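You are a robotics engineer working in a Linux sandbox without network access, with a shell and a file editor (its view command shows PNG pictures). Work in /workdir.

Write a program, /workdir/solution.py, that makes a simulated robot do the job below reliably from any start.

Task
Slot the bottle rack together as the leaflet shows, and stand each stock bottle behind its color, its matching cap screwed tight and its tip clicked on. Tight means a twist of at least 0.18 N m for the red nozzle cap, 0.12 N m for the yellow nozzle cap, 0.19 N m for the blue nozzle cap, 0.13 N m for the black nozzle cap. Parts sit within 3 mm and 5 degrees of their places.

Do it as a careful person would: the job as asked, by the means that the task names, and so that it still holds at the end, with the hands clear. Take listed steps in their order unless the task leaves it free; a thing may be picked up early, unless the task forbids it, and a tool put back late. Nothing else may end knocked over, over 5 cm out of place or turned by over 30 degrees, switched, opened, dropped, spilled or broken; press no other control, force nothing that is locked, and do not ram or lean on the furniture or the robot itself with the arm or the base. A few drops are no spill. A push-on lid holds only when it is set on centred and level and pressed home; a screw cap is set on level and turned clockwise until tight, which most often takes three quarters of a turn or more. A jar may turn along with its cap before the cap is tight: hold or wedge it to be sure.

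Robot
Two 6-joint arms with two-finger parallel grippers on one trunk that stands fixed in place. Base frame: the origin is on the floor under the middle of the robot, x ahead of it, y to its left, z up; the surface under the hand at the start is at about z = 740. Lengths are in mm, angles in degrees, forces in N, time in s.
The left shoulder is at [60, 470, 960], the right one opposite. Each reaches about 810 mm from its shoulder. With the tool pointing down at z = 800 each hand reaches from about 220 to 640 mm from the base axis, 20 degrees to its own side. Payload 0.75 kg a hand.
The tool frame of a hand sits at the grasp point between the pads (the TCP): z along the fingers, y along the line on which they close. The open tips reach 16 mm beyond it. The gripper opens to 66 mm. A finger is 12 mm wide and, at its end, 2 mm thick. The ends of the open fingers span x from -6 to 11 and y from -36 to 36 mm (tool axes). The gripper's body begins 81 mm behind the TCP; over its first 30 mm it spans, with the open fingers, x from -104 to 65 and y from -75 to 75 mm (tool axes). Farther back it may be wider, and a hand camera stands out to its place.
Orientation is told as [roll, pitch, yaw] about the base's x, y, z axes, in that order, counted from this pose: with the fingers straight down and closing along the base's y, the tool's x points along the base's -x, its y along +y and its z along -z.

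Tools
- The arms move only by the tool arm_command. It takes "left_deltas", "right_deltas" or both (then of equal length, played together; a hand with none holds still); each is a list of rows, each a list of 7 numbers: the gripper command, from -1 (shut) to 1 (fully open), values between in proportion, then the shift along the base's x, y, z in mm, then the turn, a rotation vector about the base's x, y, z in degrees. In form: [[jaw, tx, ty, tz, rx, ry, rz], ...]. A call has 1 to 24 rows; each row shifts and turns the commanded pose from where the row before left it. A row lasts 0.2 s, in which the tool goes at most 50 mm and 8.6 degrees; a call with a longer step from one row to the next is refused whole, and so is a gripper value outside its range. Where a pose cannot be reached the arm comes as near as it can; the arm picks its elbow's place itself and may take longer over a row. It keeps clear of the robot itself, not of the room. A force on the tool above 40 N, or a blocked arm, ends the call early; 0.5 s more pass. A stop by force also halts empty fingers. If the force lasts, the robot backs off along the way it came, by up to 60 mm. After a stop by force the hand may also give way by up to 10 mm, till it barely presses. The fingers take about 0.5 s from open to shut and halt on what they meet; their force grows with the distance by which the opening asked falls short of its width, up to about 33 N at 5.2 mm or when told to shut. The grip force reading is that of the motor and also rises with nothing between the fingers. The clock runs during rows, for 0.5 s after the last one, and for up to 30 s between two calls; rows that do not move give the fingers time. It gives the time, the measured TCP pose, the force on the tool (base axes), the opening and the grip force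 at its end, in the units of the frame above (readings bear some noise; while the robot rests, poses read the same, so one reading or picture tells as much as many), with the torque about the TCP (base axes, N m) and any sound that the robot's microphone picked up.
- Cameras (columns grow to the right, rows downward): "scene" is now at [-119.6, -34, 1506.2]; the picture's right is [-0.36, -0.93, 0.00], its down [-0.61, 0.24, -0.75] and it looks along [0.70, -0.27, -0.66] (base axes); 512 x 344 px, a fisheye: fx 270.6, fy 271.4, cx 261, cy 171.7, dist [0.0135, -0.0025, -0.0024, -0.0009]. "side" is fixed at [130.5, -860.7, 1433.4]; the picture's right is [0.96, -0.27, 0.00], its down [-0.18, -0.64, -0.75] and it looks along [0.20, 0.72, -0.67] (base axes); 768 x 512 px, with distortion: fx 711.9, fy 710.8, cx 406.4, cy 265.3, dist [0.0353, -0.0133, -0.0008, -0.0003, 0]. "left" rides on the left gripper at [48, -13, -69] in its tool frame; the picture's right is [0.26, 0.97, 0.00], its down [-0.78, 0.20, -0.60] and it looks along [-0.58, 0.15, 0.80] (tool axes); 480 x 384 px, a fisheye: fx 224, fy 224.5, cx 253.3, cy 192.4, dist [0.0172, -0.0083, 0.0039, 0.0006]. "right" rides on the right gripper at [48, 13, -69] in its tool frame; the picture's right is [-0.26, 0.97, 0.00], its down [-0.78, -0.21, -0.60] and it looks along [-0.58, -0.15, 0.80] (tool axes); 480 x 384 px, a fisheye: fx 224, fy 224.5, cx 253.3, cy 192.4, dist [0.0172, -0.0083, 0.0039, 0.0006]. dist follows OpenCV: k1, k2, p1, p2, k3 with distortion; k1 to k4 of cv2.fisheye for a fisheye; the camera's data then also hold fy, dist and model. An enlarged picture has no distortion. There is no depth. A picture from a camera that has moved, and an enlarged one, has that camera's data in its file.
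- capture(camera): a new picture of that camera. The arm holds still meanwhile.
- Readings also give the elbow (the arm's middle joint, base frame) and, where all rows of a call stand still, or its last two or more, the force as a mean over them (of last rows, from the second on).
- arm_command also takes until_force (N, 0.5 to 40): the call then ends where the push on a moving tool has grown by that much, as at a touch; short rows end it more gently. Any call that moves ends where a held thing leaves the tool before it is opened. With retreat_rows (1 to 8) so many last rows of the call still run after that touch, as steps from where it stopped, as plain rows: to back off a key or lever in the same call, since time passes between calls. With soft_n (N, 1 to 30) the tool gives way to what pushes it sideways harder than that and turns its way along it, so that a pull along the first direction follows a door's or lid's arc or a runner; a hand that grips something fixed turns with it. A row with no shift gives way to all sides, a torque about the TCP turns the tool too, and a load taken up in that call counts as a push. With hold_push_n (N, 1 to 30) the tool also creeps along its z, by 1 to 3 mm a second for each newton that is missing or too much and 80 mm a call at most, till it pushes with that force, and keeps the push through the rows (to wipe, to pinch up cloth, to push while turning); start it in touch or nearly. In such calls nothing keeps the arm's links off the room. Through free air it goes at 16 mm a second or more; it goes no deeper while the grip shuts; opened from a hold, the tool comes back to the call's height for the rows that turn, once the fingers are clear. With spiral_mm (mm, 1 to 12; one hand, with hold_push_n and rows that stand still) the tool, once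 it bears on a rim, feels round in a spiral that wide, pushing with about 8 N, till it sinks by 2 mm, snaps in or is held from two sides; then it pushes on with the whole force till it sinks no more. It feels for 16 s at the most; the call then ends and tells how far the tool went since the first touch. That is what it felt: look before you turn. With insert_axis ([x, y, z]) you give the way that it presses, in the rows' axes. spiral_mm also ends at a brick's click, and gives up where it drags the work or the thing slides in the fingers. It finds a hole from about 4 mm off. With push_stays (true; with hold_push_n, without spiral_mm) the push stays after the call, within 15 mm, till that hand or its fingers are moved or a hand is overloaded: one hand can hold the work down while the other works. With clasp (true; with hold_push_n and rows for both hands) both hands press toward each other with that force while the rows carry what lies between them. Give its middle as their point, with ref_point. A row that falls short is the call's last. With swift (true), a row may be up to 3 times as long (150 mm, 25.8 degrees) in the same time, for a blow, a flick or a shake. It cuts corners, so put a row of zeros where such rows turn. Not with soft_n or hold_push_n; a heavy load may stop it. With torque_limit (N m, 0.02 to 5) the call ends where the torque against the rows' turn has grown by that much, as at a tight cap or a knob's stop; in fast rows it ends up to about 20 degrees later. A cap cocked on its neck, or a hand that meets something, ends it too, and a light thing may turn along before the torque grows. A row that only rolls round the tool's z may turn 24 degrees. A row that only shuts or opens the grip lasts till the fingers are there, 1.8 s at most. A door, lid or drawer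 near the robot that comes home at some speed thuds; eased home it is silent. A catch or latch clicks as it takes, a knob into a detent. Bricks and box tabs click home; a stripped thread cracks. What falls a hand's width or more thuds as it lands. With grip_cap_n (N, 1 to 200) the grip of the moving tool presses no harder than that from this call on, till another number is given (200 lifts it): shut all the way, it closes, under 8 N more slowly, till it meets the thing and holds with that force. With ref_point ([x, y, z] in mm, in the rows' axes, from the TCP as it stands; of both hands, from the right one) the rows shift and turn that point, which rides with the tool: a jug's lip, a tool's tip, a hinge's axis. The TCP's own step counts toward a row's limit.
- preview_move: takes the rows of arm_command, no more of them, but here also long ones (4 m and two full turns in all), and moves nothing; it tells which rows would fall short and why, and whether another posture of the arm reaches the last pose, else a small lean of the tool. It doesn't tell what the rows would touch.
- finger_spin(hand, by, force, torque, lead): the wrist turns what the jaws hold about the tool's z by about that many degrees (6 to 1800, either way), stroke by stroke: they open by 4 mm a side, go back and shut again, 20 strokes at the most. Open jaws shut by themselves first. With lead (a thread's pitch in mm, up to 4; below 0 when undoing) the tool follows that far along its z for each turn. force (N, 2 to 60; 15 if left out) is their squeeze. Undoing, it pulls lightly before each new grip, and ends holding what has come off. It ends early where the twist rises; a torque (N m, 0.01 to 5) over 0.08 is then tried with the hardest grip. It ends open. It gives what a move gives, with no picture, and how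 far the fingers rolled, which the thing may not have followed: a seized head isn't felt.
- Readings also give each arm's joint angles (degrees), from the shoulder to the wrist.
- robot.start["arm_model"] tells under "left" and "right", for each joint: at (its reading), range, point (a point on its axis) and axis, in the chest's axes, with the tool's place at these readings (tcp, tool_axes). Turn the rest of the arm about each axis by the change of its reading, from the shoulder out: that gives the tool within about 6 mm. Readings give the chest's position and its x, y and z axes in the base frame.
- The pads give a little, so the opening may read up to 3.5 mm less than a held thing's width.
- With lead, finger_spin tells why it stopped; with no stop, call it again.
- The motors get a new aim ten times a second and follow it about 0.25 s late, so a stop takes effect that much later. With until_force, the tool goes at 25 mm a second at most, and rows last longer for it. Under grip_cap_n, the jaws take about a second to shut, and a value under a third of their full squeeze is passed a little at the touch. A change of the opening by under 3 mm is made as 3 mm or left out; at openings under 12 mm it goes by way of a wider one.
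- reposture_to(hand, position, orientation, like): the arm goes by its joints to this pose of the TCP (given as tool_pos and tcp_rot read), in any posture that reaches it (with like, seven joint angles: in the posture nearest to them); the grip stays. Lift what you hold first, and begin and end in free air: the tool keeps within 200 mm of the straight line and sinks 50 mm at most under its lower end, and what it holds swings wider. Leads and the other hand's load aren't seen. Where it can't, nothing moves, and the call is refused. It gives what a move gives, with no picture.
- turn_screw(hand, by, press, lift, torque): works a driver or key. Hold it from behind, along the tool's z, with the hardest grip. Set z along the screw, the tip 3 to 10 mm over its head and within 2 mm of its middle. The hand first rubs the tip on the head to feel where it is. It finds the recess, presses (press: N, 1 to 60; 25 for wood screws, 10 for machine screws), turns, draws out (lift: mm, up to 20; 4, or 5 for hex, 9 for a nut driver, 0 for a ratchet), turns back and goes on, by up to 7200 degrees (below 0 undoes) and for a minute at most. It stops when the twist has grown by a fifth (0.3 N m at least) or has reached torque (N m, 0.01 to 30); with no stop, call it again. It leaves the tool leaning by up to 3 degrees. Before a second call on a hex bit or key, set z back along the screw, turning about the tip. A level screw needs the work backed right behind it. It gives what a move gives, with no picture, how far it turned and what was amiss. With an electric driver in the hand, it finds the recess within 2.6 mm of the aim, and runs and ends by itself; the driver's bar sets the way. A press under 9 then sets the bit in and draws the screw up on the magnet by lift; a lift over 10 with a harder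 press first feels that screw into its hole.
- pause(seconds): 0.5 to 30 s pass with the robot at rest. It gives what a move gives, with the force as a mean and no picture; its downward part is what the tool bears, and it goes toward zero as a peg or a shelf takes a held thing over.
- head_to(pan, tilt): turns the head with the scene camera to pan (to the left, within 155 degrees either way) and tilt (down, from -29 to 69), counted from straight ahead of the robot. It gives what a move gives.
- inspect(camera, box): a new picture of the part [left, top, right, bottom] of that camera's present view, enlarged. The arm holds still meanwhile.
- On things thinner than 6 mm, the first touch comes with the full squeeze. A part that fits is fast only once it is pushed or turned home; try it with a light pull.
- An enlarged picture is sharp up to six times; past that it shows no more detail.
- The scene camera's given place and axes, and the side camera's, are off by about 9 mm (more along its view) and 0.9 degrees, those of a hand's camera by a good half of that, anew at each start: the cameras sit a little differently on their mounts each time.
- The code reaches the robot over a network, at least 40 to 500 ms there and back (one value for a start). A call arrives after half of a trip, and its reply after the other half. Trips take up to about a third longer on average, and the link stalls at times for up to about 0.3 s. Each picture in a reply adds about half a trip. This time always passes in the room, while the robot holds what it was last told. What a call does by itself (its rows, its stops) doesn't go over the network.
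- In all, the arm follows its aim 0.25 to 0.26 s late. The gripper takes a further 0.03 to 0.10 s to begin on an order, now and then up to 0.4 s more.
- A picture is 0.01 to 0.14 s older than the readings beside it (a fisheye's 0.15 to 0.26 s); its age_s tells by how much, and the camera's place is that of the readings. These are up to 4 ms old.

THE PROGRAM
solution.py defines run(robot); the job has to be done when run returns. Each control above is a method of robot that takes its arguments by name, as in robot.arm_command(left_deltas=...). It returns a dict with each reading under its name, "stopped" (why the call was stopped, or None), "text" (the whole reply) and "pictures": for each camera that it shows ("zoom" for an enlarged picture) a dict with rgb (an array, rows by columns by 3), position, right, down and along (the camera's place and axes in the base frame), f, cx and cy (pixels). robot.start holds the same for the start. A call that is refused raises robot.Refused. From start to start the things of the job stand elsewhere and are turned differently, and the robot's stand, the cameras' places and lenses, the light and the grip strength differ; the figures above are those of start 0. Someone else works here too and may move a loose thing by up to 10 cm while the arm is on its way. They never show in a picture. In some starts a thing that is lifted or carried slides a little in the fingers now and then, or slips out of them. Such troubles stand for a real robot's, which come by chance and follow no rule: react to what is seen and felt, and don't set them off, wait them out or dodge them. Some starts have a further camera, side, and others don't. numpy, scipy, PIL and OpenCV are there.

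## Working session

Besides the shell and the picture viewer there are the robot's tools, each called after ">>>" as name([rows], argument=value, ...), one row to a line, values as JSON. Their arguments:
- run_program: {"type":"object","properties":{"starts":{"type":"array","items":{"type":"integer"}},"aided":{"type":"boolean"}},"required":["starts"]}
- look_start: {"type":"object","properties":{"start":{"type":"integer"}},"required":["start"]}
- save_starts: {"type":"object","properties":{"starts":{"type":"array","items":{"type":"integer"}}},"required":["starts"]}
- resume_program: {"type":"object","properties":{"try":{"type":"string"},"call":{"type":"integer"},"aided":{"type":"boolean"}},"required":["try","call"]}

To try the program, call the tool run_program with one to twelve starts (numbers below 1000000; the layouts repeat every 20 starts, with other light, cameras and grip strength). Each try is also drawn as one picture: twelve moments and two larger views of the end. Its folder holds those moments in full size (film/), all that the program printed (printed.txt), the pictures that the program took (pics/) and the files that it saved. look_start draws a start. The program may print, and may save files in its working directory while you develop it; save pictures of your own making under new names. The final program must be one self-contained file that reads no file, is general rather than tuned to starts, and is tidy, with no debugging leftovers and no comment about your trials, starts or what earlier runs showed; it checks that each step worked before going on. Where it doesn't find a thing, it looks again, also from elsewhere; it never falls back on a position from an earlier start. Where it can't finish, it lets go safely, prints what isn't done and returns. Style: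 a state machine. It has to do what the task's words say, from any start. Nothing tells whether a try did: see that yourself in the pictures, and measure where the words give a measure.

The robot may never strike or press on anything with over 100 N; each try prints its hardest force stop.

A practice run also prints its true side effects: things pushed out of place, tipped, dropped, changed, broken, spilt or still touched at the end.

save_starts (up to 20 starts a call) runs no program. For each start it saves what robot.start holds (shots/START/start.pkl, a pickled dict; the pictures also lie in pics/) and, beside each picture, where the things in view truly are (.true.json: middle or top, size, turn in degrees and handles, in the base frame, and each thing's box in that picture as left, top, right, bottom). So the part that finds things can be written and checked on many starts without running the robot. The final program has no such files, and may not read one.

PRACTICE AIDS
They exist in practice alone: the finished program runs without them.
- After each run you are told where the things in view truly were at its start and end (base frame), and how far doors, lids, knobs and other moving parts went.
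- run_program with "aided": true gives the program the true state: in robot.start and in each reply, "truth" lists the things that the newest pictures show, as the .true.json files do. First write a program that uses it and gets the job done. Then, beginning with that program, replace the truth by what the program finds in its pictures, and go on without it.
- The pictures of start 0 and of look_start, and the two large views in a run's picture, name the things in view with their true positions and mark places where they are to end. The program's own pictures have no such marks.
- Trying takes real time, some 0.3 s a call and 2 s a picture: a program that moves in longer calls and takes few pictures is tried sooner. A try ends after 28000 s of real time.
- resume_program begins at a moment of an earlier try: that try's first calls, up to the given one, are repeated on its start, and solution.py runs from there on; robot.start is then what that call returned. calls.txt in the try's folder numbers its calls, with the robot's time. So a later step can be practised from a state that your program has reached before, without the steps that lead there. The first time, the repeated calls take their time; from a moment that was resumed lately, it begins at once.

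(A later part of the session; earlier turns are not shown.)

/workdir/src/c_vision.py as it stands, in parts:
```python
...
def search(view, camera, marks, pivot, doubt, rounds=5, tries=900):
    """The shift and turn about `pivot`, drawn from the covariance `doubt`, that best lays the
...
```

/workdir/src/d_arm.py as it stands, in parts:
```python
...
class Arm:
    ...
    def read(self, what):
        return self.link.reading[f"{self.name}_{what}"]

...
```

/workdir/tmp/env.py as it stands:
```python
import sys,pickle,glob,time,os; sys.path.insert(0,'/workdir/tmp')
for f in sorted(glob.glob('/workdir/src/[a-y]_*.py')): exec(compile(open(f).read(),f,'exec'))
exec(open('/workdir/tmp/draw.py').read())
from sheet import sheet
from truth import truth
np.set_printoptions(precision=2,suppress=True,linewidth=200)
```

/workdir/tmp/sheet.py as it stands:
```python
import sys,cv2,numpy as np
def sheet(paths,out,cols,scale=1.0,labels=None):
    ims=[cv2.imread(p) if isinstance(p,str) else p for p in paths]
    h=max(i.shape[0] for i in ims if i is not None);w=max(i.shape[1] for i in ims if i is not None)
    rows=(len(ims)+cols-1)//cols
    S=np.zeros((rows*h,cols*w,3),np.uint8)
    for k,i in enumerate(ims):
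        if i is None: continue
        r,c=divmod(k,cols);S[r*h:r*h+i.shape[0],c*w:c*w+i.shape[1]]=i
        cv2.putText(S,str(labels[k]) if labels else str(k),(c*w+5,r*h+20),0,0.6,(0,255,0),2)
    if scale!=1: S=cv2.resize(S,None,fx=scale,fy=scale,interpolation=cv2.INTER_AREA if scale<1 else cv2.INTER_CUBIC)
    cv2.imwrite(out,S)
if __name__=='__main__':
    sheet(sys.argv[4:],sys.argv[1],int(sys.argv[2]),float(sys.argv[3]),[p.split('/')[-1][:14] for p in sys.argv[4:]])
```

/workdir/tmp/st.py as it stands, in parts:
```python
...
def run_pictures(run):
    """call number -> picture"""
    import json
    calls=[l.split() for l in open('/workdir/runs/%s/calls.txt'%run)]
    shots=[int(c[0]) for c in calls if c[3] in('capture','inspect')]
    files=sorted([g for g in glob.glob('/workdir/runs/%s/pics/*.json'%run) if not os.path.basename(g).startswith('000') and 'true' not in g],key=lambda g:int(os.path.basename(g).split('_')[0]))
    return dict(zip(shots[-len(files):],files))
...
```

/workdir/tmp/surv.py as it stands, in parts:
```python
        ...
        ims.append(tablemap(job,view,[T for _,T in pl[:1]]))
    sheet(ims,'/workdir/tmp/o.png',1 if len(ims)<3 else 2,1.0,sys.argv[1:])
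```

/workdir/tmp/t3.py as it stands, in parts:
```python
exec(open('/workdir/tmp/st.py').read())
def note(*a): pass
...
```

```bash
cd /workdir && n=$(grep -n "EXAMINE click the yellow" runs/051_start325/log.txt | head -1 | cut -d: -f1); tail -n +$n runs/051_start325/log.txt | grep -v "BIAS\|CHOOSE" | sed 's/look base[^|]*| yellow bottle[^|]*|/look/' | cut -c1-190 | head -120
```

```text
[907 1489] STATE EXAMINE click the yellow tip on 
[910 1502] spot yellow tip [(0.87, [320.0, -202.0, 754.0], 0)]
[911 1502]   look yellow tip 0.96/27 [ 0.2  0.1  0.   0.  -0.  -0. ] [15]
[911 1502]   peg [  6.1 -17.   21.6]
[911 1502] STATE TAKE click the yellow tip on 
[911 1502] plan yellow tip 10 right 12.9 12.5 [ 47.  28. 112.  -0.  40. -35.] [60. 53. 63. -0. 64. 15.] 90
[913 1512]   look yellow tip 0.94/32 [-0.1 -0.2  0.1  0.1 -0.   0.1] [17]
[915 1514]   look yellow tip 0.97/40 [-0.1 -0.2  0.5  0.2 -0.  -0.1] [23]
[922 1525]   gently 11.8 11.4
[923 1527]   shut yellow tip 11.5 32.3
[925 1530] STATE PUT_ASIDE click the yellow tip on 
[926 1530]   look  | HELD 0.96/26 [-0.8  0.   0.6 -1.2 -6.9  0.4] SLID [12, 15]
[934 1544]   look yellow tip 0.81/27 [-0.3 -0.2 -0.  -0.  -0.   0.4] [11]
[934 1544] STATE TAKE click the yellow tip on 
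[934 1544] plan yellow tip 0 left 21.0 12.5 [60. 54. 62. -2. 64. 59.] [ 67.  61.  64. -79. 108. 126.] 90
[939 1560]   look yellow tip 1.00/30 [ 0.4  0.1  0.2  0.  -0.1 -0.3] [18]
[941 1562]   look yellow tip 1.00/36 [-0.2  0.1  0.7  0.  -0.2 -0.2] [22]
[950 1575]   gently 12.2 10.9
[951 1576]   shut yellow tip 11.8 31.7
[953 1580] STATE FIT click the yellow tip on 
[955 1586]   look yellow cap 0.68/98 [ 0.2  0.9  2.   1.5 -0.9  0.2] | HELD 0.83/30 [ 0.9  0.6  1.  -0.  -5.9  1.5] SLID [52, 51, 46]
[956 1589]   go 22.0 [-0.9  1.5 19.3 -0.3  0.2  0.4] [-2.0, 5.8, 2.8]
[957 1589]   look yellow cap 0.74/89 [-0.3 -1.   1.9  0.8 -0.7 -0.3] | HELD 0.81/31 [ 0.1 -0.  -0.1 -0.   0.   0.1] [68, 73]
[963 1597]   hover [-0.1  0.5 19.3 -0.2  0.3 -0.1]
[964 1599]   go 8.0 [ 0.4 -1.9 15.8 -0.6 -0.4 -0.1] [-3.8, 7.5, 10.0]
[965 1600]   go 22.0 [ 0.9  0.4 23.  -0.1  0.1  0.1] [5.3, -10.8, -5.9]
[966 1600]   look yellow cap 0.80/98 [ 0.2 -1.1  1.6  0.7 -0.5 -0. ] | HELD 0.83/30 [ 0.   0.   0.1 -0.  -0.1  0.1] [66, 63, 63]
[971 1606]   hover [ 0.2  0.3 19.6 -0.   0.2 -0.2]
[972 1608]   go 8.0 [-0.  -2.2 16.3 -0.9 -0.6 -0.2] [-3.7, 9.2, 9.4]
[973 1610]   go 22.0 al2.0 ac0.0 [ 1.4 -0.1 21.2  0.1  0.1 -0.1] [2.6, -7.3, -5.1]
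[974 1610]   look yellow cap 0.79/96 [ 0.3 -1.2  1.9  1.5 -1.1 -0. ] | HELD 0.83/30 [ 0.   0.   0.1 -0.  -0.1  0.1] [69, 70, 67]
[978 1616]   hover [ 1.8  0.  19.9 -0.3  0.2 -0.2]
[979 1618]   go 8.0 al2.0 ac0.0 [ 1.5 -1.6 15.9 -1.  -0.5  0. ] [-3.8, 8.5, 8.8]
[980 1619]   go 22.0 al-2.0 ac0.0 [-0.9  0.2 22.3  0.1 -0.3  0.1] [4.4, -9.3, -4.7]
[981 1619]   look yellow cap 0.82/92 [ 0.  -1.4  1.6  1.4 -1.1  0.2] | HELD 0.81/31 [ 0.1  0.  -0.  -0.   0.   0.1] [68, 67]
[982 1622]   hover [-1.7  0.  20.6 -0.  -0.1  0.1]
[983 1624]   go 8.0 al-2.0 ac0.0 [-1.9 -2.4 16.5 -1.1 -0.5 -0.2] [-3.4, 7.0, 9.3]
[984 1625]   go 22.0 al1.0 ac1.7 [-0.8  0.9 21.5 -0.   0.1 -0.2] [4.0, -8.7, -5.5]
[985 1625]   look yellow cap 0.76/93 [ 0.  -1.8  1.9  1.4 -1.2  0.2] | HELD 0.83/30 [ 0.  -0.   0.1 -0.  -0.   0.1] [68, 66, 69]
[990 1632]   hover [ 0.9  2.1 19.5  0.2  0.3 -0.2]
[991 1634]   go 8.0 al1.0 ac1.7 [ 0.7 -0.3 15.9 -0.9 -0.4 -0.2] [-5.0, 8.2, 9.0]
[992 1635]   go 22.0 al-1.0 ac-1.7 [ 0.1 -1.1 23.  -0.2 -0.   0. ] [0.6, 0.6, -4.4]
[993 1635]   look yellow cap 0.80/92 [ 0.  -1.5  1.9  1.6 -1.1 -0.1] | HELD 0.81/31 [ 0.1  0.   0.  -0.  -0.   0.1] [66, 66]
[996 1640]   hover [-1.1 -1.9 21.2 -0.2 -0.  -0. ]
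[997 1642]   go 8.0 al-1.0 ac-1.7 [-1.  -4.4 16.  -0.8 -0.8 -0.4] [-3.9, 7.3, 8.8]
[998 1643]   go 22.0 al-1.0 ac1.7 [-0.2  1.6 21.   0.1 -0.2 -0. ] [3.7, -6.6, -5.7]
[999 1643]   look yellow cap 0.78/90 [ 0.2 -2.   1.7  1.  -1.  -0.1] | HELD 0.81/31 [ 0.1 -0.   0.  -0.   0.1  0.1] [62, 66, 67]
[1001 1647]   hover [-1.3  1.5 20.3 -0.  -0.1 -0.1]
[1002 1649]   go 8.0 al-1.0 ac1.7 [-1.3 -0.2 16.1 -0.9 -0.5 -0.3] [-3.6, 7.1, 9.2]
[1003 1650]   go 22.0 al1.0 ac-1.7 [-0.2 -2.1 21.7  0.   0.2 -0.3] [1.0, -0.8, -5.0]
[1004 1650]   look yellow cap 0.81/91 [ 0.  -1.4  2.   1.5 -1.2  0.1] | HELD 0.83/30 [-0.   0.   0.1 -0.  -0.2  0.1] [78, 72]
[1008 1656]   hover [ 1.1 -1.6 20.  -0.3  0.1 -0.2]
[1009 1658]   go 8.0 al1.0 ac-1.7 [ 1.2 -3.7 16.1 -0.7 -0.7 -0.2] [-3.1, 6.5, 8.7]
[1009 1658] STATE RECOVER click the yellow tip on the yellow tip does not go into its place
[1011 1661] STATE FIT click the yellow tip on 
[1014 1673]   look yellow cap 0.86/94 [ 0.2 -1.1  2.1 -0.9  0.9 -0.1] | HELD 0.81/31 [ 0.   0.1  0.5 -0.  -0.7  0.1] [59, 61, 61]
[1015 1676]   go 22.0 [-0.2  0.2 20.3  0.   0.4 -0.3] [-10.6, 2.8, 2.8]
[1016 1676]   look yellow cap 0.75/92 [ 0.5 -0.1  1.6 -1.   0.4 -0.5] | HELD 0.78/32 [ 0.1  0.1  0.4 -0.  -0.6  0.1] [72, 74, 74]
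[1021 1682]   hover [-0.2  0.1 18.9 -0.   0.4  0.1]
[1022 1684]   go 8.0 [ 0.1  2.5 16.3  1.  -0.4  0.1] [-10.2, 3.7, 9.5]
[1023 1686]   go 22.0 [ 0.3  0.6 21.2 -0.2  0.1  0.1] [9.5, -4.3, -5.2]
[1024 1686]   look yellow cap 0.75/93 [-0.5 -0.3  1.5 -1.   0.   0. ] | HELD 0.87/31 [ 0.2  0.2  0.1 -0.  -0.4  0.1] [76, 69]
[1025 1688]   hover [-0.2 -0.1 20.5 -0.   0.1 -0.2]
[1026 1690]   go 8.0 [-0.5  2.5 16.6  1.  -0.4  0.2] [-9.3, 3.7, 9.0]
[1027 1691]   go 22.0 al2.0 ac0.0 [ 1.6  0.8 21.8  0.   0.3  0. ] [9.7, -3.2, -5.1]
[1028 1691]   look yellow cap 0.74/97 [-0.8 -0.1  1.8 -0.9  0.5 -0.1] | HELD 0.90/31 [ 0.3  0.2  0.  -0.  -0.5  0.1] [69, 73]
[1029 1693]   hover [ 2.1 -0.1 20.4 -0.1  0.4  0.3]
[1030 1696]   go 8.0 al2.0 ac0.0 [ 1.6  2.4 16.1  1.1 -0.1  0.1] [-7.1, 3.9, 9.3]
[1031 1697]   go 22.0 al-2.0 ac0.0 [-0.7 -0.3 22.8  0.1  0.2 -0.3] [11.0, -4.6, -5.1]
[1032 1697]   look yellow cap 0.73/91 [-0.6  0.3  1.8 -1.1  0.8 -0.1] | HELD 0.90/31 [ 0.2  0.2  0.  -0.1 -0.6  0.1] [61, 66, 74]
[1036 1702]   hover [-2.3  0.  20.6  0.2  0.  -0.2]
[1037 1704]   go 8.0 al-2.0 ac0.0 [-2.6  2.3 16.1  1.1 -0.6  0.3] [-9.8, 3.4, 9.6]
[1038 1706]   go 22.0 al1.0 ac1.7 [ 1.2  2.2 21.8 -0.2 -0.1  0.3] [7.7, -2.9, -5.8]
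[1039 1706]   look yellow cap 0.71/95 [-0.7  0.5  1.8 -1.6  0.5 -0.2] | HELD 0.90/29 [-0.9  0.4  2.6 -0.2 -1.7  0.4] SLID [63, 67]
[1045 1713]   hover [ 0.4  1.8 20.8  0.1  0.1 -0.1]
[1046 1715]   go 8.0 al1.0 ac1.7 [ 0.5  4.6 16.9  1.  -0.8  0.4] [-9.0, 4.4, 9.8]
[1047 1716]   go 22.0 al-1.0 ac-1.7 [-0.3 -2.4 21.3  0.1 -0.3  0.1] [11.8, -5.0, -5.1]
[1048 1716]   look yellow cap 0.74/90 [-1.4  0.8  1.7 -0.5  1.   0.1] | HELD 0.83/29 [ 0.   0.1 -0.3 -0.  -0.3  0.1] [71, 73, 75]
[1054 1724]   hover [-1.2 -1.5 20.1  0.2  0.1  0.3]
[1055 1726]   go 8.0 al-1.0 ac-1.7 [-1.3 -2.1  7.  -0.3  0.  -0. ] [-9.9, 3.0, 3.7]
[1056 1727]   go 2 [-0.7 -0.4  2.4 -0.2  0.  -0. ] [-10.5, 4.5, 4.6]
[1057 1729]   press 4 [ 0.6  1.3  2.5 -0.  -0.9  0.6] [5.5, -0.1, 7.2]
[1058 1730]   press 8 [ 0.9  2.1  2.7  0.  -1.   0.8] [1.3, 0.3, 10.3]
[1059 1731]   press 12 [ 0.9  2.7  2.6  0.1 -1.1  1. ] [0.7, 1.7, 12.6]
[1060 1733]   press 16 [ 1.2  3.7  2.2  0.1 -1.6  1.3] [-2.0, 3.0, 16.4]
[1061 1734]   press 21 [-2.6  3.5 -1.5 -0.3 -2.   1.9] [2.7, 2.6, 16.1]
[1062 1736]   press 26 [-4.6  4.1 -5.1 -0.4 -2.   2.7] [-2.1, 6.7, 22.1]
[1062 1736] STATE RECOVER click the yellow tip on the yellow tip does not click on
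[1064 1739] STATE PUT_ASIDE click the yellow tip on 
[1065 1739]   look  | HELD 0.56/25 [-3.1 -0.1 -1.3  0.  -1.1 -0. ] [4, 8]
[1074 1758]   look yellow tip 0.88/24 [  16.8   -1.4   -0.4    0.    -0.  -179.6] [11]
[1074 1758] STATE EXAMINE click the blue tip on 
[1079 1773] spot blue tip [(0.82, [343.0, -123.0, 748.0], 1)]
[1080 1773]   look blue tip 1.00/18 [ 0.2  0.3 -0.2 -0.  -0.1  0. ] [11]
[1080 1773] STATE TAKE click the blue tip on 
[1080 1773] plan blue tip 0 left 8.8 12.5 [66. 61. 48. -6. 45.  6.] [ 39.  13. 112.  22.  37. -55.] 25
[1085 1791]   look blue tip 1.00/28 [ 0.  -1.8  0.5  0.  -0.  -0. ] [17]
[1087 1793]   look blue tip 1.00/31 [-0.4  1.   0.4  0.   0.   0. ] [19]
[1095 1802]   shut blue tip 11.5 33.0
[1097 1806] STATE FIT click the blue tip on 
[1099 1808]   look base 0.87/254 [ 0.4 -1.2  0.5 -0.3  0.3  0.8] | blue bottle 0.72/33 [-0.2 -1.1  0.7  0.6  0.3  0.8] | blue cap 0.92/74 [ 0.2 -2.3  0.8  1.5  0.4  0.8] | HELD 1.00/24 [-0.6
[1100 1812]   go 22.0 [ 0.   1.9 22.6  0.1 -0.3 -0. ] [2.1, -0.6, 2.9]
[1101 1812]   look base 0.85/247 [ 0.1 -0.1  0.4 -0.3  0.3 -0. ] | blue bottle 0.72/36 [ 0.2 -0.6  0.8 -0.   0.1 -0. ] | blue cap 0.83/84 [ 0.3 -0.8  1.1 -0.  -0.1 -0. ] | HELD 0.96/24 [-0.8
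[1102 1815]   hover [ 0.3 -0.  19.5  0.1  0.4 -0.1]
[1103 1817]   go 8.0 [ 0.2  1.8 10.7  0.3 -0.3  0.4] [-0.4, -0.3, 5.3]
[1104 1818]   go 2 [ 1.5  2.1  6.7  0.5 -0.7  0.5] [0.1, 0.1, 8.4]
[1105 1820]   press 4 [ 1.8  0.3  4.7  0.2 -0.8 -0.1] [0.9, 0.2, 10.7]
[1106 1821]    REPLY arm_command {'heard': 'snap'}
[1106 1821]    TEXT ['heard: snap']
[1106 1821]   press 8 [ 0.3 -1.   0.5 -0.3 -0.2 -0. ] [2.4, -1.1, 11.4]
[1110 1825]   look base 0.88/240 [-0.2  0.2  0.3 -0.3  0.3 -0. ] | blue bottle 0.71/39 [ 0.6  0.1  0.8 -0.1  0.3 -0. ] | blue cap 0.85/60 [ 0.9  0.1  1.2 -0.3  0.2 -0. ] | blue tip 1.00/29 [
[1111 1828] STATE CHECK click the blue tip on 
[1112 1828]   look base 0.86/246 [-0.3 -0.1  0.4 -0.3  0.3 -0. ] | blue bottle 0.72/34 [ 0.  -0.   0.8 -0.1  0.2 -0. ] | blue cap 0.81/54 [ 0.2 -0.1  1.1 -0.1  0.3 -0. ] | blue tip 0.88/26 [
[1112 1828] check blue tip [0.3 0.1 0.6] 2.8
[1112 1828] STATE TAKE click the yellow tip on 
[1112 1828] plan yellow tip 0 left 22.2 12.5 [  62.   53.   65.   -2.   62. -120.] [ 66.  62.  62. -79. 108. 125.] 90
[1114 1833]   look yellow tip 0.93/28 [-19.1  -0.5   0.1   0.    0.  180. ] [15]
[1115 1835] STATE TAKE click the yellow tip on 
[1115 1835] plan yellow tip 0 left 21.0 12.5 [61. 54. 62. -2. 63. 59.] [ 66.  62.  62. -79. 108. 125.] 90
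[1117 1841]   look yellow tip 0.97/29 [ 0.7  0.1  0.3  0.  -0.1  0.7] [16]
```

```bash
cd /workdir && python - <<'E'
import cv2, numpy as np
exec(open('tmp/st.py').read())
P=run_pictures('051_start325')
ims=[]
for c in (911,913,915,926,934,939,941,955,1074,1114,1117,1119):
    try:
        raw=cv2.imread(P[c][:-4]+'png'); o=cv2.imread(f'runs/051_start325/o{c:04d}.jpg')
    except Exception as e: print(c,e); continue
    if o is None: continue
    m=((o[...,1]>200)&(o[...,0]<90)&(o[...,2]<90)); ys,xs=np.nonzero(m)
    hsv=cv2.cvtColor(raw,cv2.COLOR_BGR2HSV)
    u,v=int(np.median(xs))//2,int(np.median(ys))//2
    if c==955: u,v=265,150
    a=cv2.resize(cv2.getRectSubPix(raw,(70,70),(u,v)),None,fx=4,fy=4,interpolation=cv2.INTER_CUBIC)
    b=cv2.resize(cv2.getRectSubPix(o,(140,140),(2*u,2*v)),None,fx=2,fy=2)
    cv2.putText(a,str(c),(3,15),0,0.6,(0,0,255),2); ims.append(np.hstack([a,b]))
while len(ims)%3: ims.append(ims[0]*0)
cv2.imwrite('tmp/o.png',np.vstack([np.hstack(ims[i:i+3]) for i in range(0,len(ims),3)]))
E
python tmp/sheet.py tmp/o2.png 2 0.7 runs/051_start324/o0047.jpg runs/051_start324/o0050.jpg runs/051_start324/o0065.jpg runs/051_start324/o0079.jpg; grep -n "def tip_shape" -A12 src/b_shapes.py; grep -n "^TIP\|TIP =" -A3 src/b_shapes.py
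```

```text
241:def tip_shape(c):
242-    profile = [(0, 0, c, 0), (6.25, 0, c, 1), (6.25, 15, c, 0), (5.6, 17, c, 0), (4.2, TIP_HEIGHT - 0.2, c, 1),
243-               (0, TIP_HEIGHT, c, 0)]
244-    return Turned(c, profile, [(6.25, TIP_HEIGHT)], step=0.5)
245-
246-
247-BASE, DIVIDER, RAIL = rack_base_shape(), divider_shape(), rail_shape()
248-PEG_RADIUS, PEG_HEIGHT = 2.5, 7.0
249-BOTTLE = {name: bottle_shape(c) for name, c in COLORS.items()}
250-CAP = {name: cap_shape(c) for name, c in COLORS.items()}
251-TIP = {name: tip_shape(c) for name, c in COLORS.items()}
251:TIP = {name: tip_shape(c) for name, c in COLORS.items()}
```

View /workdir/tmp/o.png

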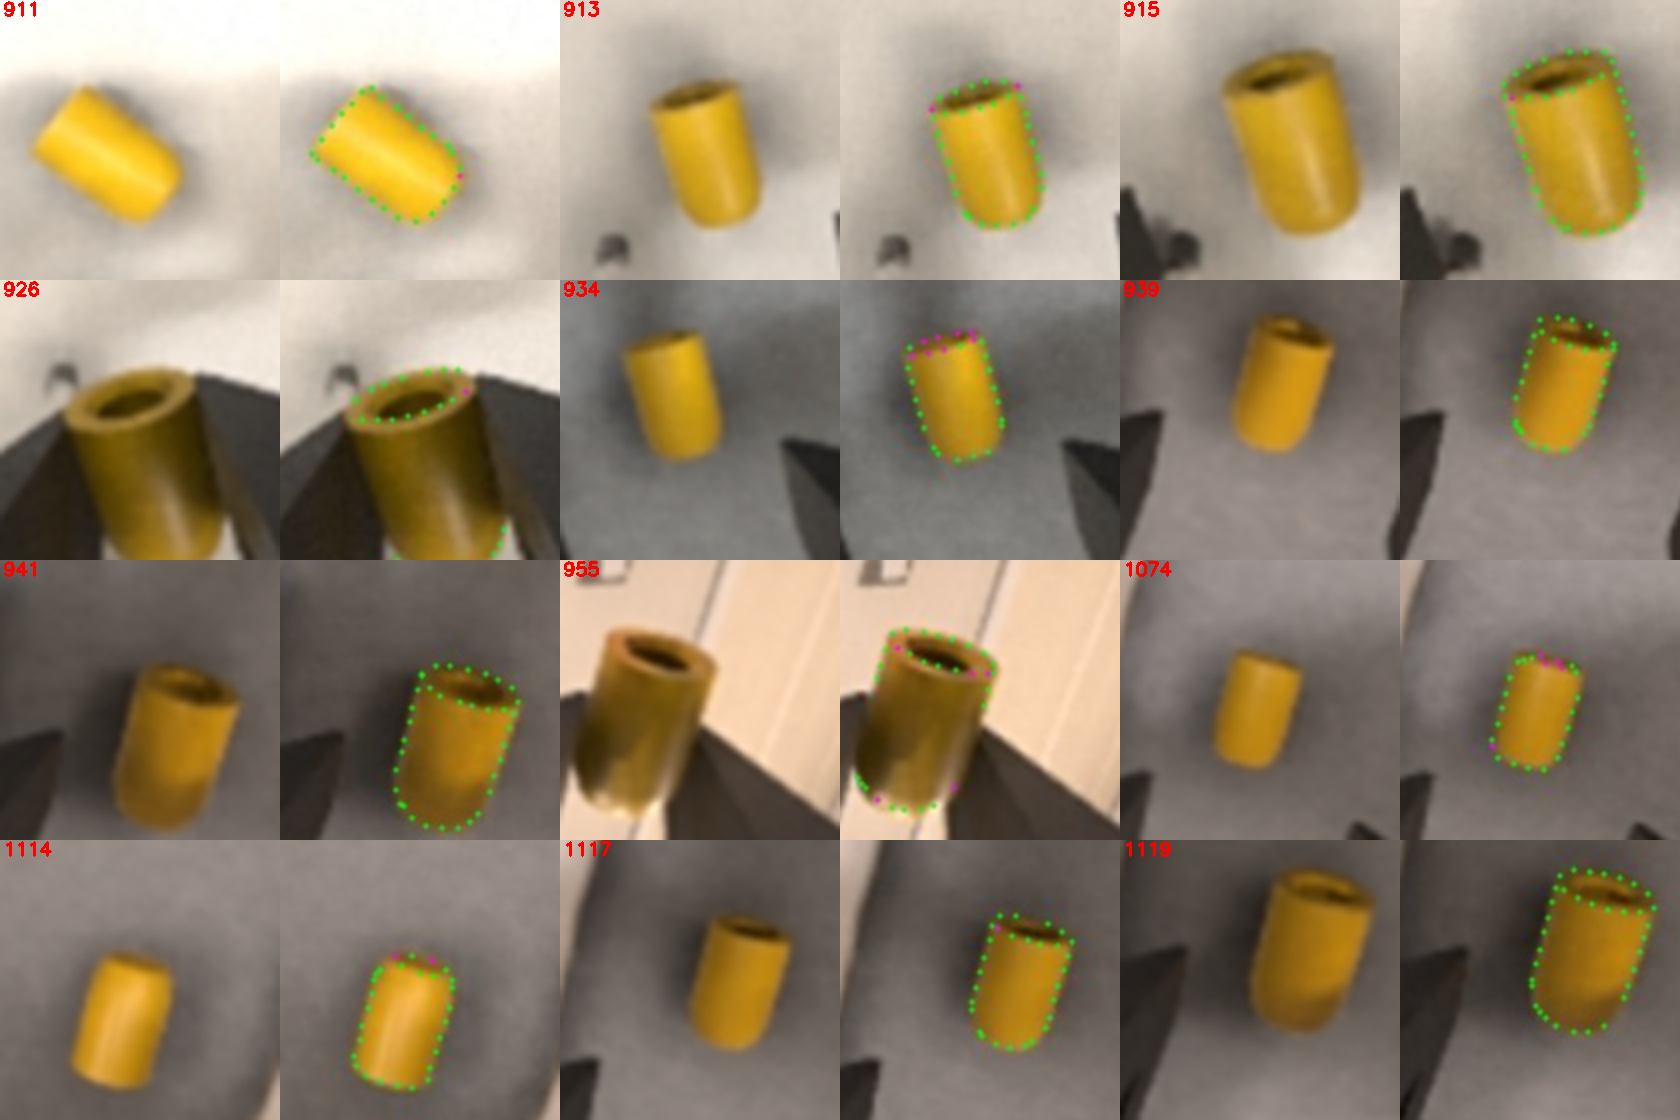

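View /workdir/tmp/o2.png

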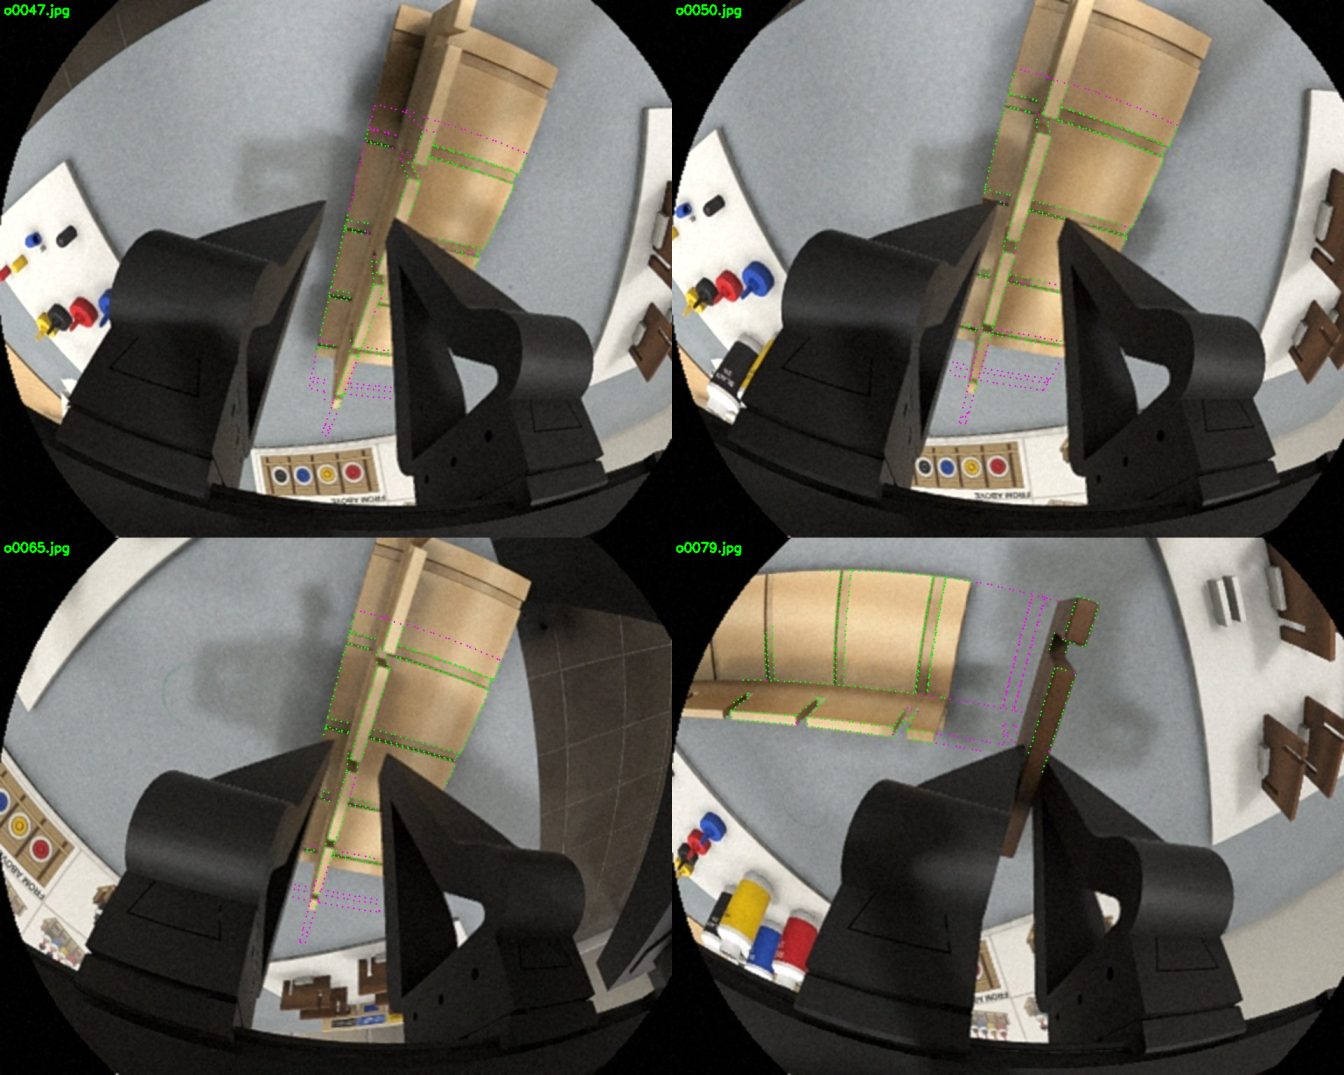

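```bash
cd /workdir && awk '/^\[95[0-9] /,/^\[1080 /' runs/051_start325/log.txt | grep "BIAS" | cut -c1-100 | tr '\n' ';'; echo; sed -n '/^\[955 /p;/^\[957 /p;/^\[1016 /p' runs/051_start325/log.txt | cut -c1-330; grep "calibrate left" runs/051_start325/log.txt | tail -1; python tmp/sheet.py tmp/o.png 2 0.8 runs/051_start325/o0957.jpg runs/051_start325/o1016.jpg runs/051_start325/o1048.jpg runs/051_start325/o1065.jpg;  n=$(grep -n "^\[1117 " runs/051_start325/log.txt | head -1 | cut -d: -f1); tail -n +$n runs/051_start325/log.txt | grep  "STATE\|plan\|press\|BIAS" | cut -c1-150 | head -60
```

```text
[955 1586]   BIAS tip [-0.9 -4.   0.9] [-0.9 -4.   0.9];[957 1589]   BIAS tip [-1.  -2.7  0.3] [-1.  -2.8  0.4];[966 1600]   BIAS tip [-0.9 -2.9  0.4] [-0.9 -2.8  0.5];[974 1610]   BIAS tip [-0.5 -2.7 -0. ] [-0.5 -2.7 -0. ];[981 1619]   BIAS tip [ 0.  -2.9  0.6] [ 0.1 -2.9  0.7];[985 1625]   BIAS tip [-1.4 -3.9  0.2] [-1.4 -3.8  0.3];[993 1635]   BIAS tip [-1.5 -2.6 -0. ] [-1.4 -2.6  0.1];[999 1643]   BIAS tip [-0.3 -2.8  0.4] [-0.3 -2.8  0.5];[1004 1650]   BIAS tip [-0.6 -3.   0.6] [-0.6 -2.9  0.6];[1014 1673]   BIAS tip [ 1.2  4.8 -0.1] [1.2 4.4 0. ];[1016 1676]   BIAS tip [0.9 3.8 0.8] [0.9 3.5 0.9];[1024 1686]   BIAS tip [-0.2  3.1  0.4] [-0.   3.   0.6];[1028 1691]   BIAS tip [0.1 3.5 0.6] [0.2 3.6 0.8];[1032 1697]   BIAS tip [-0.   3.9  1. ] [0.2 3.9 1.2];[1039 1706]   BIAS tip [0.7 5.7 1.8] [0.7 5.7 1.8];[1048 1716]   BIAS tip [1.1 6.1 1.4] [1.3 6.4 1.4];
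[955 1586]   look base 0.00/0 [ 0.8  1.8  1.1  0.2 -0.2  0.2] | yellow bottle 0.86/11 [ 0.9  2.3  1.6  0.8 -0.5  0.2] | yellow cap 0.68/98 [ 0.2  0.9  2.   1.5 -0.9  0.2] | HELD 0.83/30 [ 0.9  0.6  1.  -0.  -5.9  1.5] SLID [52, 51, 46]
[955 1586]   BIAS tip [-0.9 -4.   0.9] [-0.9 -4.   0.9]
[957 1589]   look base 0.86/14 [-0.1 -0.5  1.   0.1 -0.  -0.3] | yellow bottle 0.89/37 [-0.8 -0.5  1.6  0.2  0.2 -0.3] | yellow cap 0.74/89 [-0.3 -1.   1.9  0.8 -0.7 -0.3] | HELD 0.81/31 [ 0.1 -0.  -0.1 -0.   0.   0.1] [68, 73]
[957 1589]   BIAS tip [-1.  -2.7  0.3] [-1.  -2.8  0.4]
[1016 1676]   look base 0.60/15 [-0.1  1.5  0.3  0.1 -0.2 -0.5] | yellow bottle 0.92/46 [ 1.1 -0.1  1.3  0.2 -0.6 -0.5] | yellow cap 0.75/92 [ 0.5 -0.1  1.6 -1.   0.4 -0.5] | HELD 0.78/32 [ 0.1  0.1  0.4 -0.  -0.6  0.1] [72, 74, 74]
[1016 1676]   BIAS tip [0.9 3.8 0.8] [0.9 3.5 0.9]
[37 101] calibrate left 5 True 6 [ -0.7  -0.1   0.1   2.3   0.4   1.4   0.2   2.1   1.4  -0.1   0.1   9.3   0.8 -12.7  -0.5  -0.   -0.3] [0.28 0.39 0.33 0.14 0.26 0.34]
[1126 1856] STATE FIT click the yellow tip on 
[1128 1862]   BIAS tip [-0.4 -3.1  1.4] [-0.4 -3.1  1.4]
[1130 1865]   BIAS tip [-0.9 -3.   1.1] [-0.8 -3.   1.2]
[1133 1869]   BIAS tip [ 0.  -3.9  0.7] [-0.  -3.9  0.8]
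[1136 1874]   BIAS tip [-0.5 -2.8  1.2] [-0.5 -2.8  1.4]
[1145 1885]   BIAS tip [-0.1 -4.   0.2] [-0.1 -4.   0.4]
[1153 1894]   BIAS tip [-0.4 -3.6  0.4] [-0.4 -3.6  0.5]
[1162 1905]   BIAS tip [-1.  -3.2  0.4] [-1.  -3.2  0.5]
[1170 1914]   BIAS tip [-0.4 -3.4  0.7] [-0.5 -3.5  0.8]
[1175 1921]   BIAS tip [-0.8 -3.4  0.6] [-0.9 -3.5  0.7]
[1180 1928] STATE RECOVER click the yellow tip on the yellow tip does not go into its place
[1182 1931] STATE FIT click the yellow tip on 
[1185 1943]   BIAS tip [0.7 4.5 0.2] [0.7 4.4 0.6]
[1187 1946]   BIAS tip [0.9 4.3 1.1] [0.8 4.1 1.4]
[1194 1955]   BIAS tip [1.1 4.8 1.1] [0.9 4.4 1.4]
[1198 1960]   BIAS tip [0.  3.5 0.9] [0.2 3.5 1.4]
[1204 1968]   BIAS tip [0.1 4.  1. ] [0.3 3.9 1.5]
[1211 1976]   BIAS tip [0.5 3.  0.9] [0.7 3.  1.5]
[1220 1987]   BIAS tip [0.7 3.6 0.1] [0.9 3.5 0.6]
[1224 1992]   BIAS tip [0.4 4.2 0.4] [0.3 3.9 0.7]
[1233 2003]   BIAS tip [0.6 5.4 1.5] [0.6 5.4 1.5]
[1240 2012] STATE RECOVER click the yellow tip on the yellow tip does not go into its place
[1242 2015] STATE FIT click the yellow tip on 
[1244 2016]   BIAS tip [0.6 5.  0.9] [0.6 5.  0.9]
[1246 2020]   BIAS tip [0.4 4.7 1.2] [0.3 4.5 1.3]
[1252 2028]   BIAS tip [0.3 4.2 1.1] [0.2 4.2 1.2]
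[1258 2036]   BIAS tip [0.1 4.5 1.5] [-0.   4.4  1.5]
[1263 2042]   BIAS tip [1.4 5.3 0.5] [1.4 5.3 0.7]
[1270 2052]   press 4 [-0.6  0.5  1.7  0.  -1.   0.7] [-6.8, 4.2, 8.9]
[1271 2054]   press 8 [-0.4  2.2  1.4  0.1 -1.1  1.1] [2.6, -0.3, 9.4]
[1272 2055]   press 12 [-0.2  2.7  1.3  0.1 -1.5  1.2] [-6.1, 3.1, 15.4]
[1273 2056]   press 16 [-0.9  3.7  0.7  0.2 -1.6  1.6] [1.3, 2.6, 16.0]
[1274 2058]   press 21 [-3.   4.2 -2.4 -0.1 -1.6  2.2] [2.0, 3.3, 17.2]
[1275 2060]   press 26 [ -6.1   4.  -11.   -0.8  -1.8   2.8] [-4.9, 6.5, 19.9]
[1275 2060] STATE RECOVER click the yellow tip on the yellow tip does not click on
[1277 2063] STATE FINISH click the yellow tip on 
```

View /workdir/tmp/o.png

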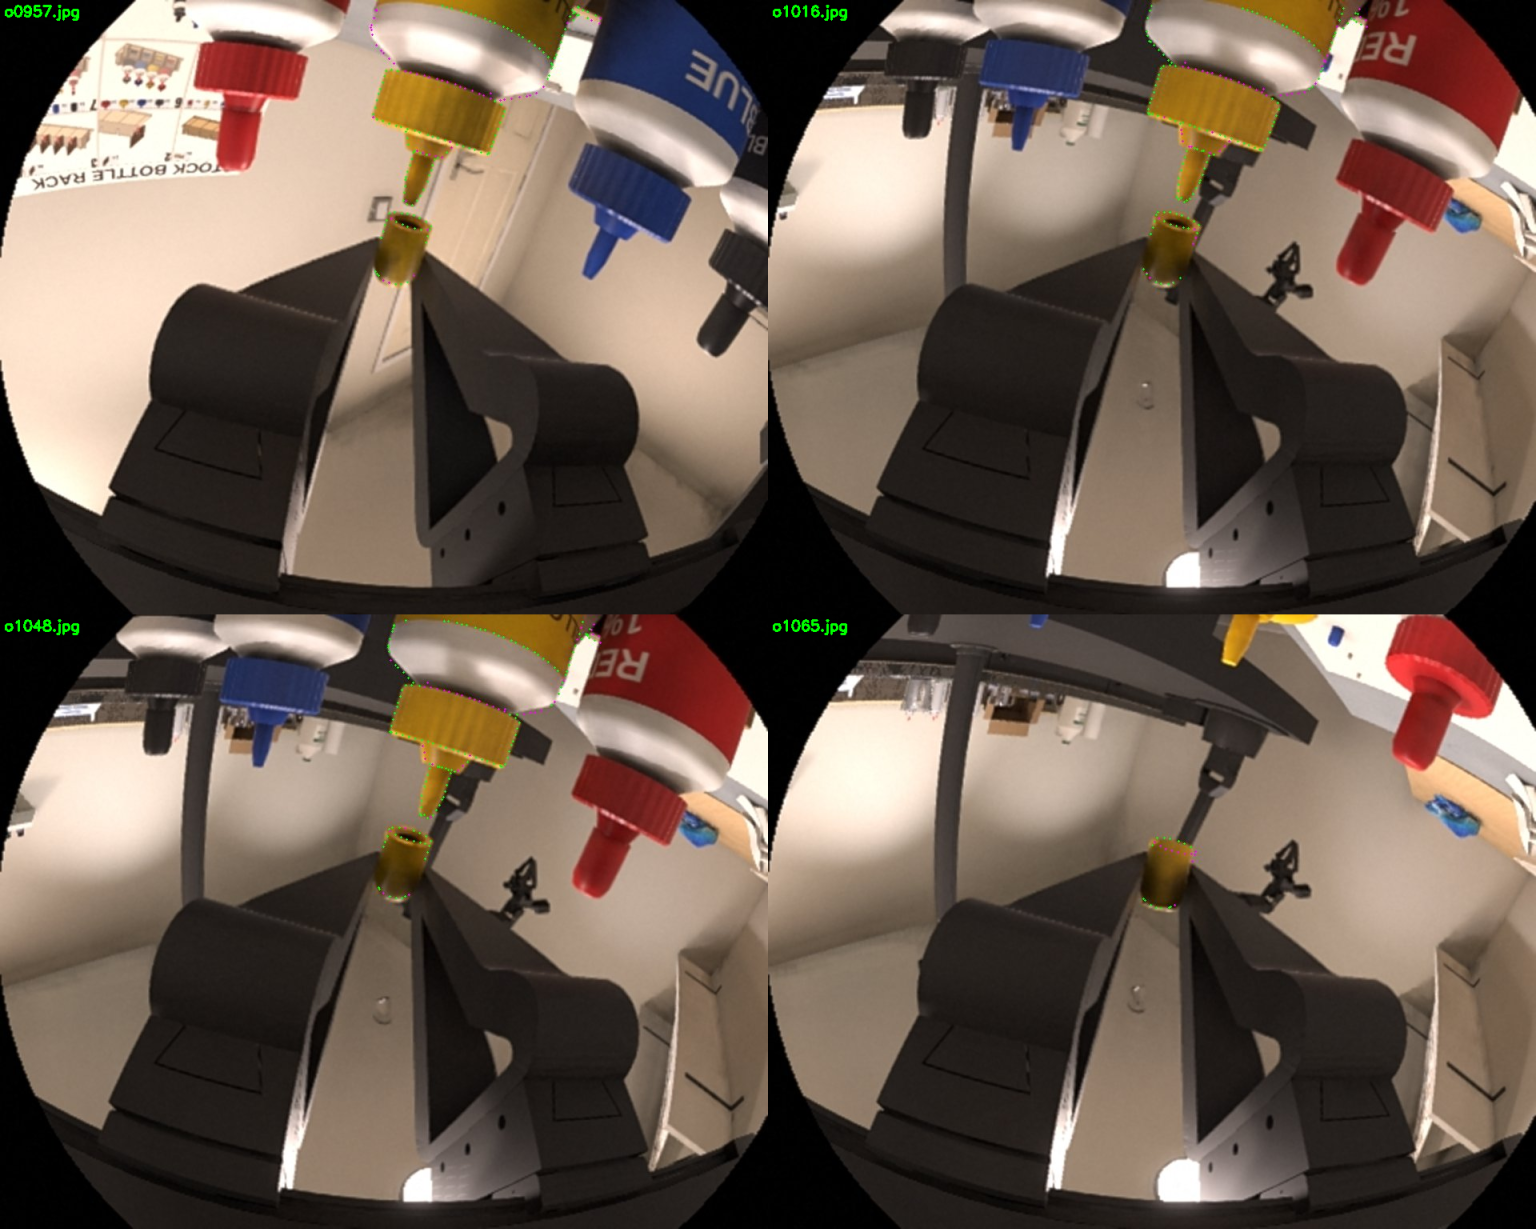

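```bash
cd /workdir && cat > tmp/t4.py <<'E'
import re,glob,numpy as np
rows=[]
for f in sorted(glob.glob('runs/0[45][0179]_start*/log.txt')):
    L=open(f).read().split('\n'); lean=None; cur=None
    for l in L:
        m=re.search(r'plan (\w+) tip 0 (\w+) .* (\d+)$',l)
        if m: lean=(int(m[3]),m[2],m[1])
        if 'STATE FIT click' in l: cur=dict(b=[],n=0,f=f[5:17],lean=lean); rows.append(cur)
        elif 'STATE' in l: 
            if cur: cur['end']=l.split('STATE')[1].split()[0]
            cur=None
        elif cur:
            if 'BIAS tip' in l: cur['b'].append(np.array(re.findall(r'\[([^\]]*)\]',l)[1].split(),float))
            if ' go 8.0' in l: cur['n']+=1
for lo,hi in ((0,16),(16,33),(33,46),(46,61),(61,91)):
    r=[x for x in rows if lo<=x['lean'][0]<hi]
    b=np.array([np.hypot(*np.mean(x['b'][1:] or x['b'],0)[:2]) for x in r if x['b']])
    print(lo,hi,len(r),'tries',np.bincount([x['n'] for x in r]),'fail',sum(x['end']!='CHECK' for x in r),'bias',np.sort(b)[::-1][:8].round(1),'median',np.median(b).round(1),len(b))
print([(x['f'],x['lean'],x['n']) for x in rows if x['n']>1])
E
python tmp/t4.py; grep -h "calibrate .* 5 " runs/05[01]*/log.txt | awk '{print $4}' | head -0; python - <<'E'
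import re,glob,numpy as np
v=[]
for f in glob.glob('/workdir/runs/0[45][0179]_start*/log.txt'):
    last={}
    for l in open(f):
        if ' calibrate ' in l: last[l.split()[3]]=np.array(re.findall(r'\[([^\]]*)\]',l)[1].split(),float)[11:]
    v+=list(last.values())
v=np.array(v); print(len(v),v.mean(0).round(2),v.std(0).round(2),np.abs(v).max(0))
E
grep -n "self.doubt" -B1 -A2 src/d_arm.py
```

```text
0 16 33 tries [ 0 31  1  0  1] fail 0 bias [1.3 0.9 0.6 0.4] median 0.8 4
16 33 51 tries [ 0 49  2] fail 0 bias [1.6 1.2 0.9 0.9 0.8 0.6 0.5 0.5] median 0.5 14
33 46 57 tries [ 0 53  3  0  1] fail 0 bias [2.  1.9 1.7 1.6 1.6 1.5 1.4 1.4] median 0.7 53
46 61 27 tries [ 0 24  2  1] fail 0 bias [3.5 2.2 1.6 1.1 1.1 1.1 0.9 0.8] median 0.8 15
61 91 22 tries [ 5 10  1  1  1  0  1  0  3] fail 10 bias [4.7 4.4 4.1 3.5 3.  1.8 1.4 1.4] median 1.8 11
[('041_start223', (90, 'right', 'red'), 2), ('047_start240', (32, 'right', 'red'), 2), ('047_start247', (40, 'right', 'red'), 2), ('047_start250', (50, 'right', 'yellow'), 3), ('047_start254', (15, 'left', 'black'), 4), ('050_start269', (15, 'left', 'blue'), 2), ('050_start279', (40, 'right', 'red'), 2), ('050_start316', (50, 'right', 'red'), 2), ('050_start323', (90, 'right', 'red'), 3), ('051_start325', (40, 'right', 'red'), 2), ('051_start325', (90, 'left', 'yellow'), 8), ('051_start325', (90, 'left', 'yellow'), 6), ('051_start325', (90, 'left', 'yellow'), 8), ('051_start325', (90, 'left', 'yellow'), 8), ('051_start325', (90, 'left', 'yellow'), 4), ('051_start326', (50, 'right', 'blue'), 2), ('051_start331', (40, 'right', 'yellow'), 4), ('051_start331', (25, 'right', 'black'), 2)]
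96 [ 0.12  0.29  0.7  -0.07 -0.05 -0.03] [4.75 2.92 5.41 0.29 0.28 0.26] [12.6  7.3 15.6  0.7  0.7  0.6]
61-        self.cast = colour_cast(start["pictures"][name])
62:        self.error, self.doubt = np.zeros(len(ARM_DOUBT)), ARM_DOUBT
63-        self.jaw, self.width = 1.0, 0.0
64-        self.held = self.source = self.grip = self.first_grip = None
--
265-        self.link, self.cast = link, colour_cast(link.robot.start["pictures"]["scene"])
266:        self.error, self.doubt = np.zeros(6), vec(6, 6, 10, 0.7, 0.7, 0.7)
267-
268-    def camera(self, view, error=None):
```

```bash
cd /workdir && for f in runs/0[45][0179]_start*/log.txt; do grep -A1 "TEXT.*snap" $f | grep -o "press [0-9]*\|go [0-9.]*" ; done | sort | uniq -c; sed -n 1,60p src/d_arm.py
```

```text
     29 press 12
      6 press 16
      2 press 21
      2 press 26
      2 press 32
     19 press 4
    120 press 8


# ---------------------------------------------------------------- arms

FULL_OPENING = 66.0
ROW_MM, ROW_DEG, ROLL_DEG, ROWS = 49.0, 8.5, 20.0, 24
GIVE = vec(0.0, 0.19, 0.23, 0.0, 0.9, 0.0)
# What the readings may be off by: six joint offsets, shift and tilt of the shoulder, the camera's seat.
ARM_DOUBT = vec(0.8, 0.7, 0.6, 2.5, 1.5, 2.5, 3, 3, 4, 0.5, 0.5, 4, 4, 4.5, 0.4, 0.4, 0.4)


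def jaw_for(opening):
    return float(np.clip(2 * opening / FULL_OPENING - 1, -1, 1))


class Trouble(Exception):
    """A step did not work out; the state machine decides what to do next."""


class Lost(Trouble):
    """A thing is not where it was thought to be."""

    def __init__(self, thing, how="is not where it was"):
        super().__init__(f"the {thing.name} {how}")
        self.thing = thing


class Awkward(Trouble):
    """The thing in the hand has to be put down and taken anew."""


class Link:
    """The robot's controls, with the newest readings and the sounds heard."""

    def __init__(self, robot):
        self.robot, self.reading, self.sounds = robot, robot.start, []

    def call(self, control, **arguments):
        try:
            reply = getattr(self.robot, control)(**arguments)
        except self.robot.Refused as refusal:
            raise Trouble(f"{control} was refused: {refusal}")
        if "left_tool_pos" in reply:
            self.reading = reply
        self.sounds.append(str(reply.get("heard") or ""))
        heard(self, control, reply)  # dev
        return reply

    def heard(self, *words):
        return any(word in sound for sound in self.sounds for word in words)


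class Arm:
    """One arm. Poses are true ones: the readings corrected by `error`, which the cameras calibrate."""

    def __init__(self, link, name):
        start = link.robot.start
        self.link, self.name = link, name
        self.chain = Chain(start["arm_model"][name], vec(*start["chest position"]))
        self.mount = inv(read_pose(start, name)) @ View(start["pictures"][name]).T
```

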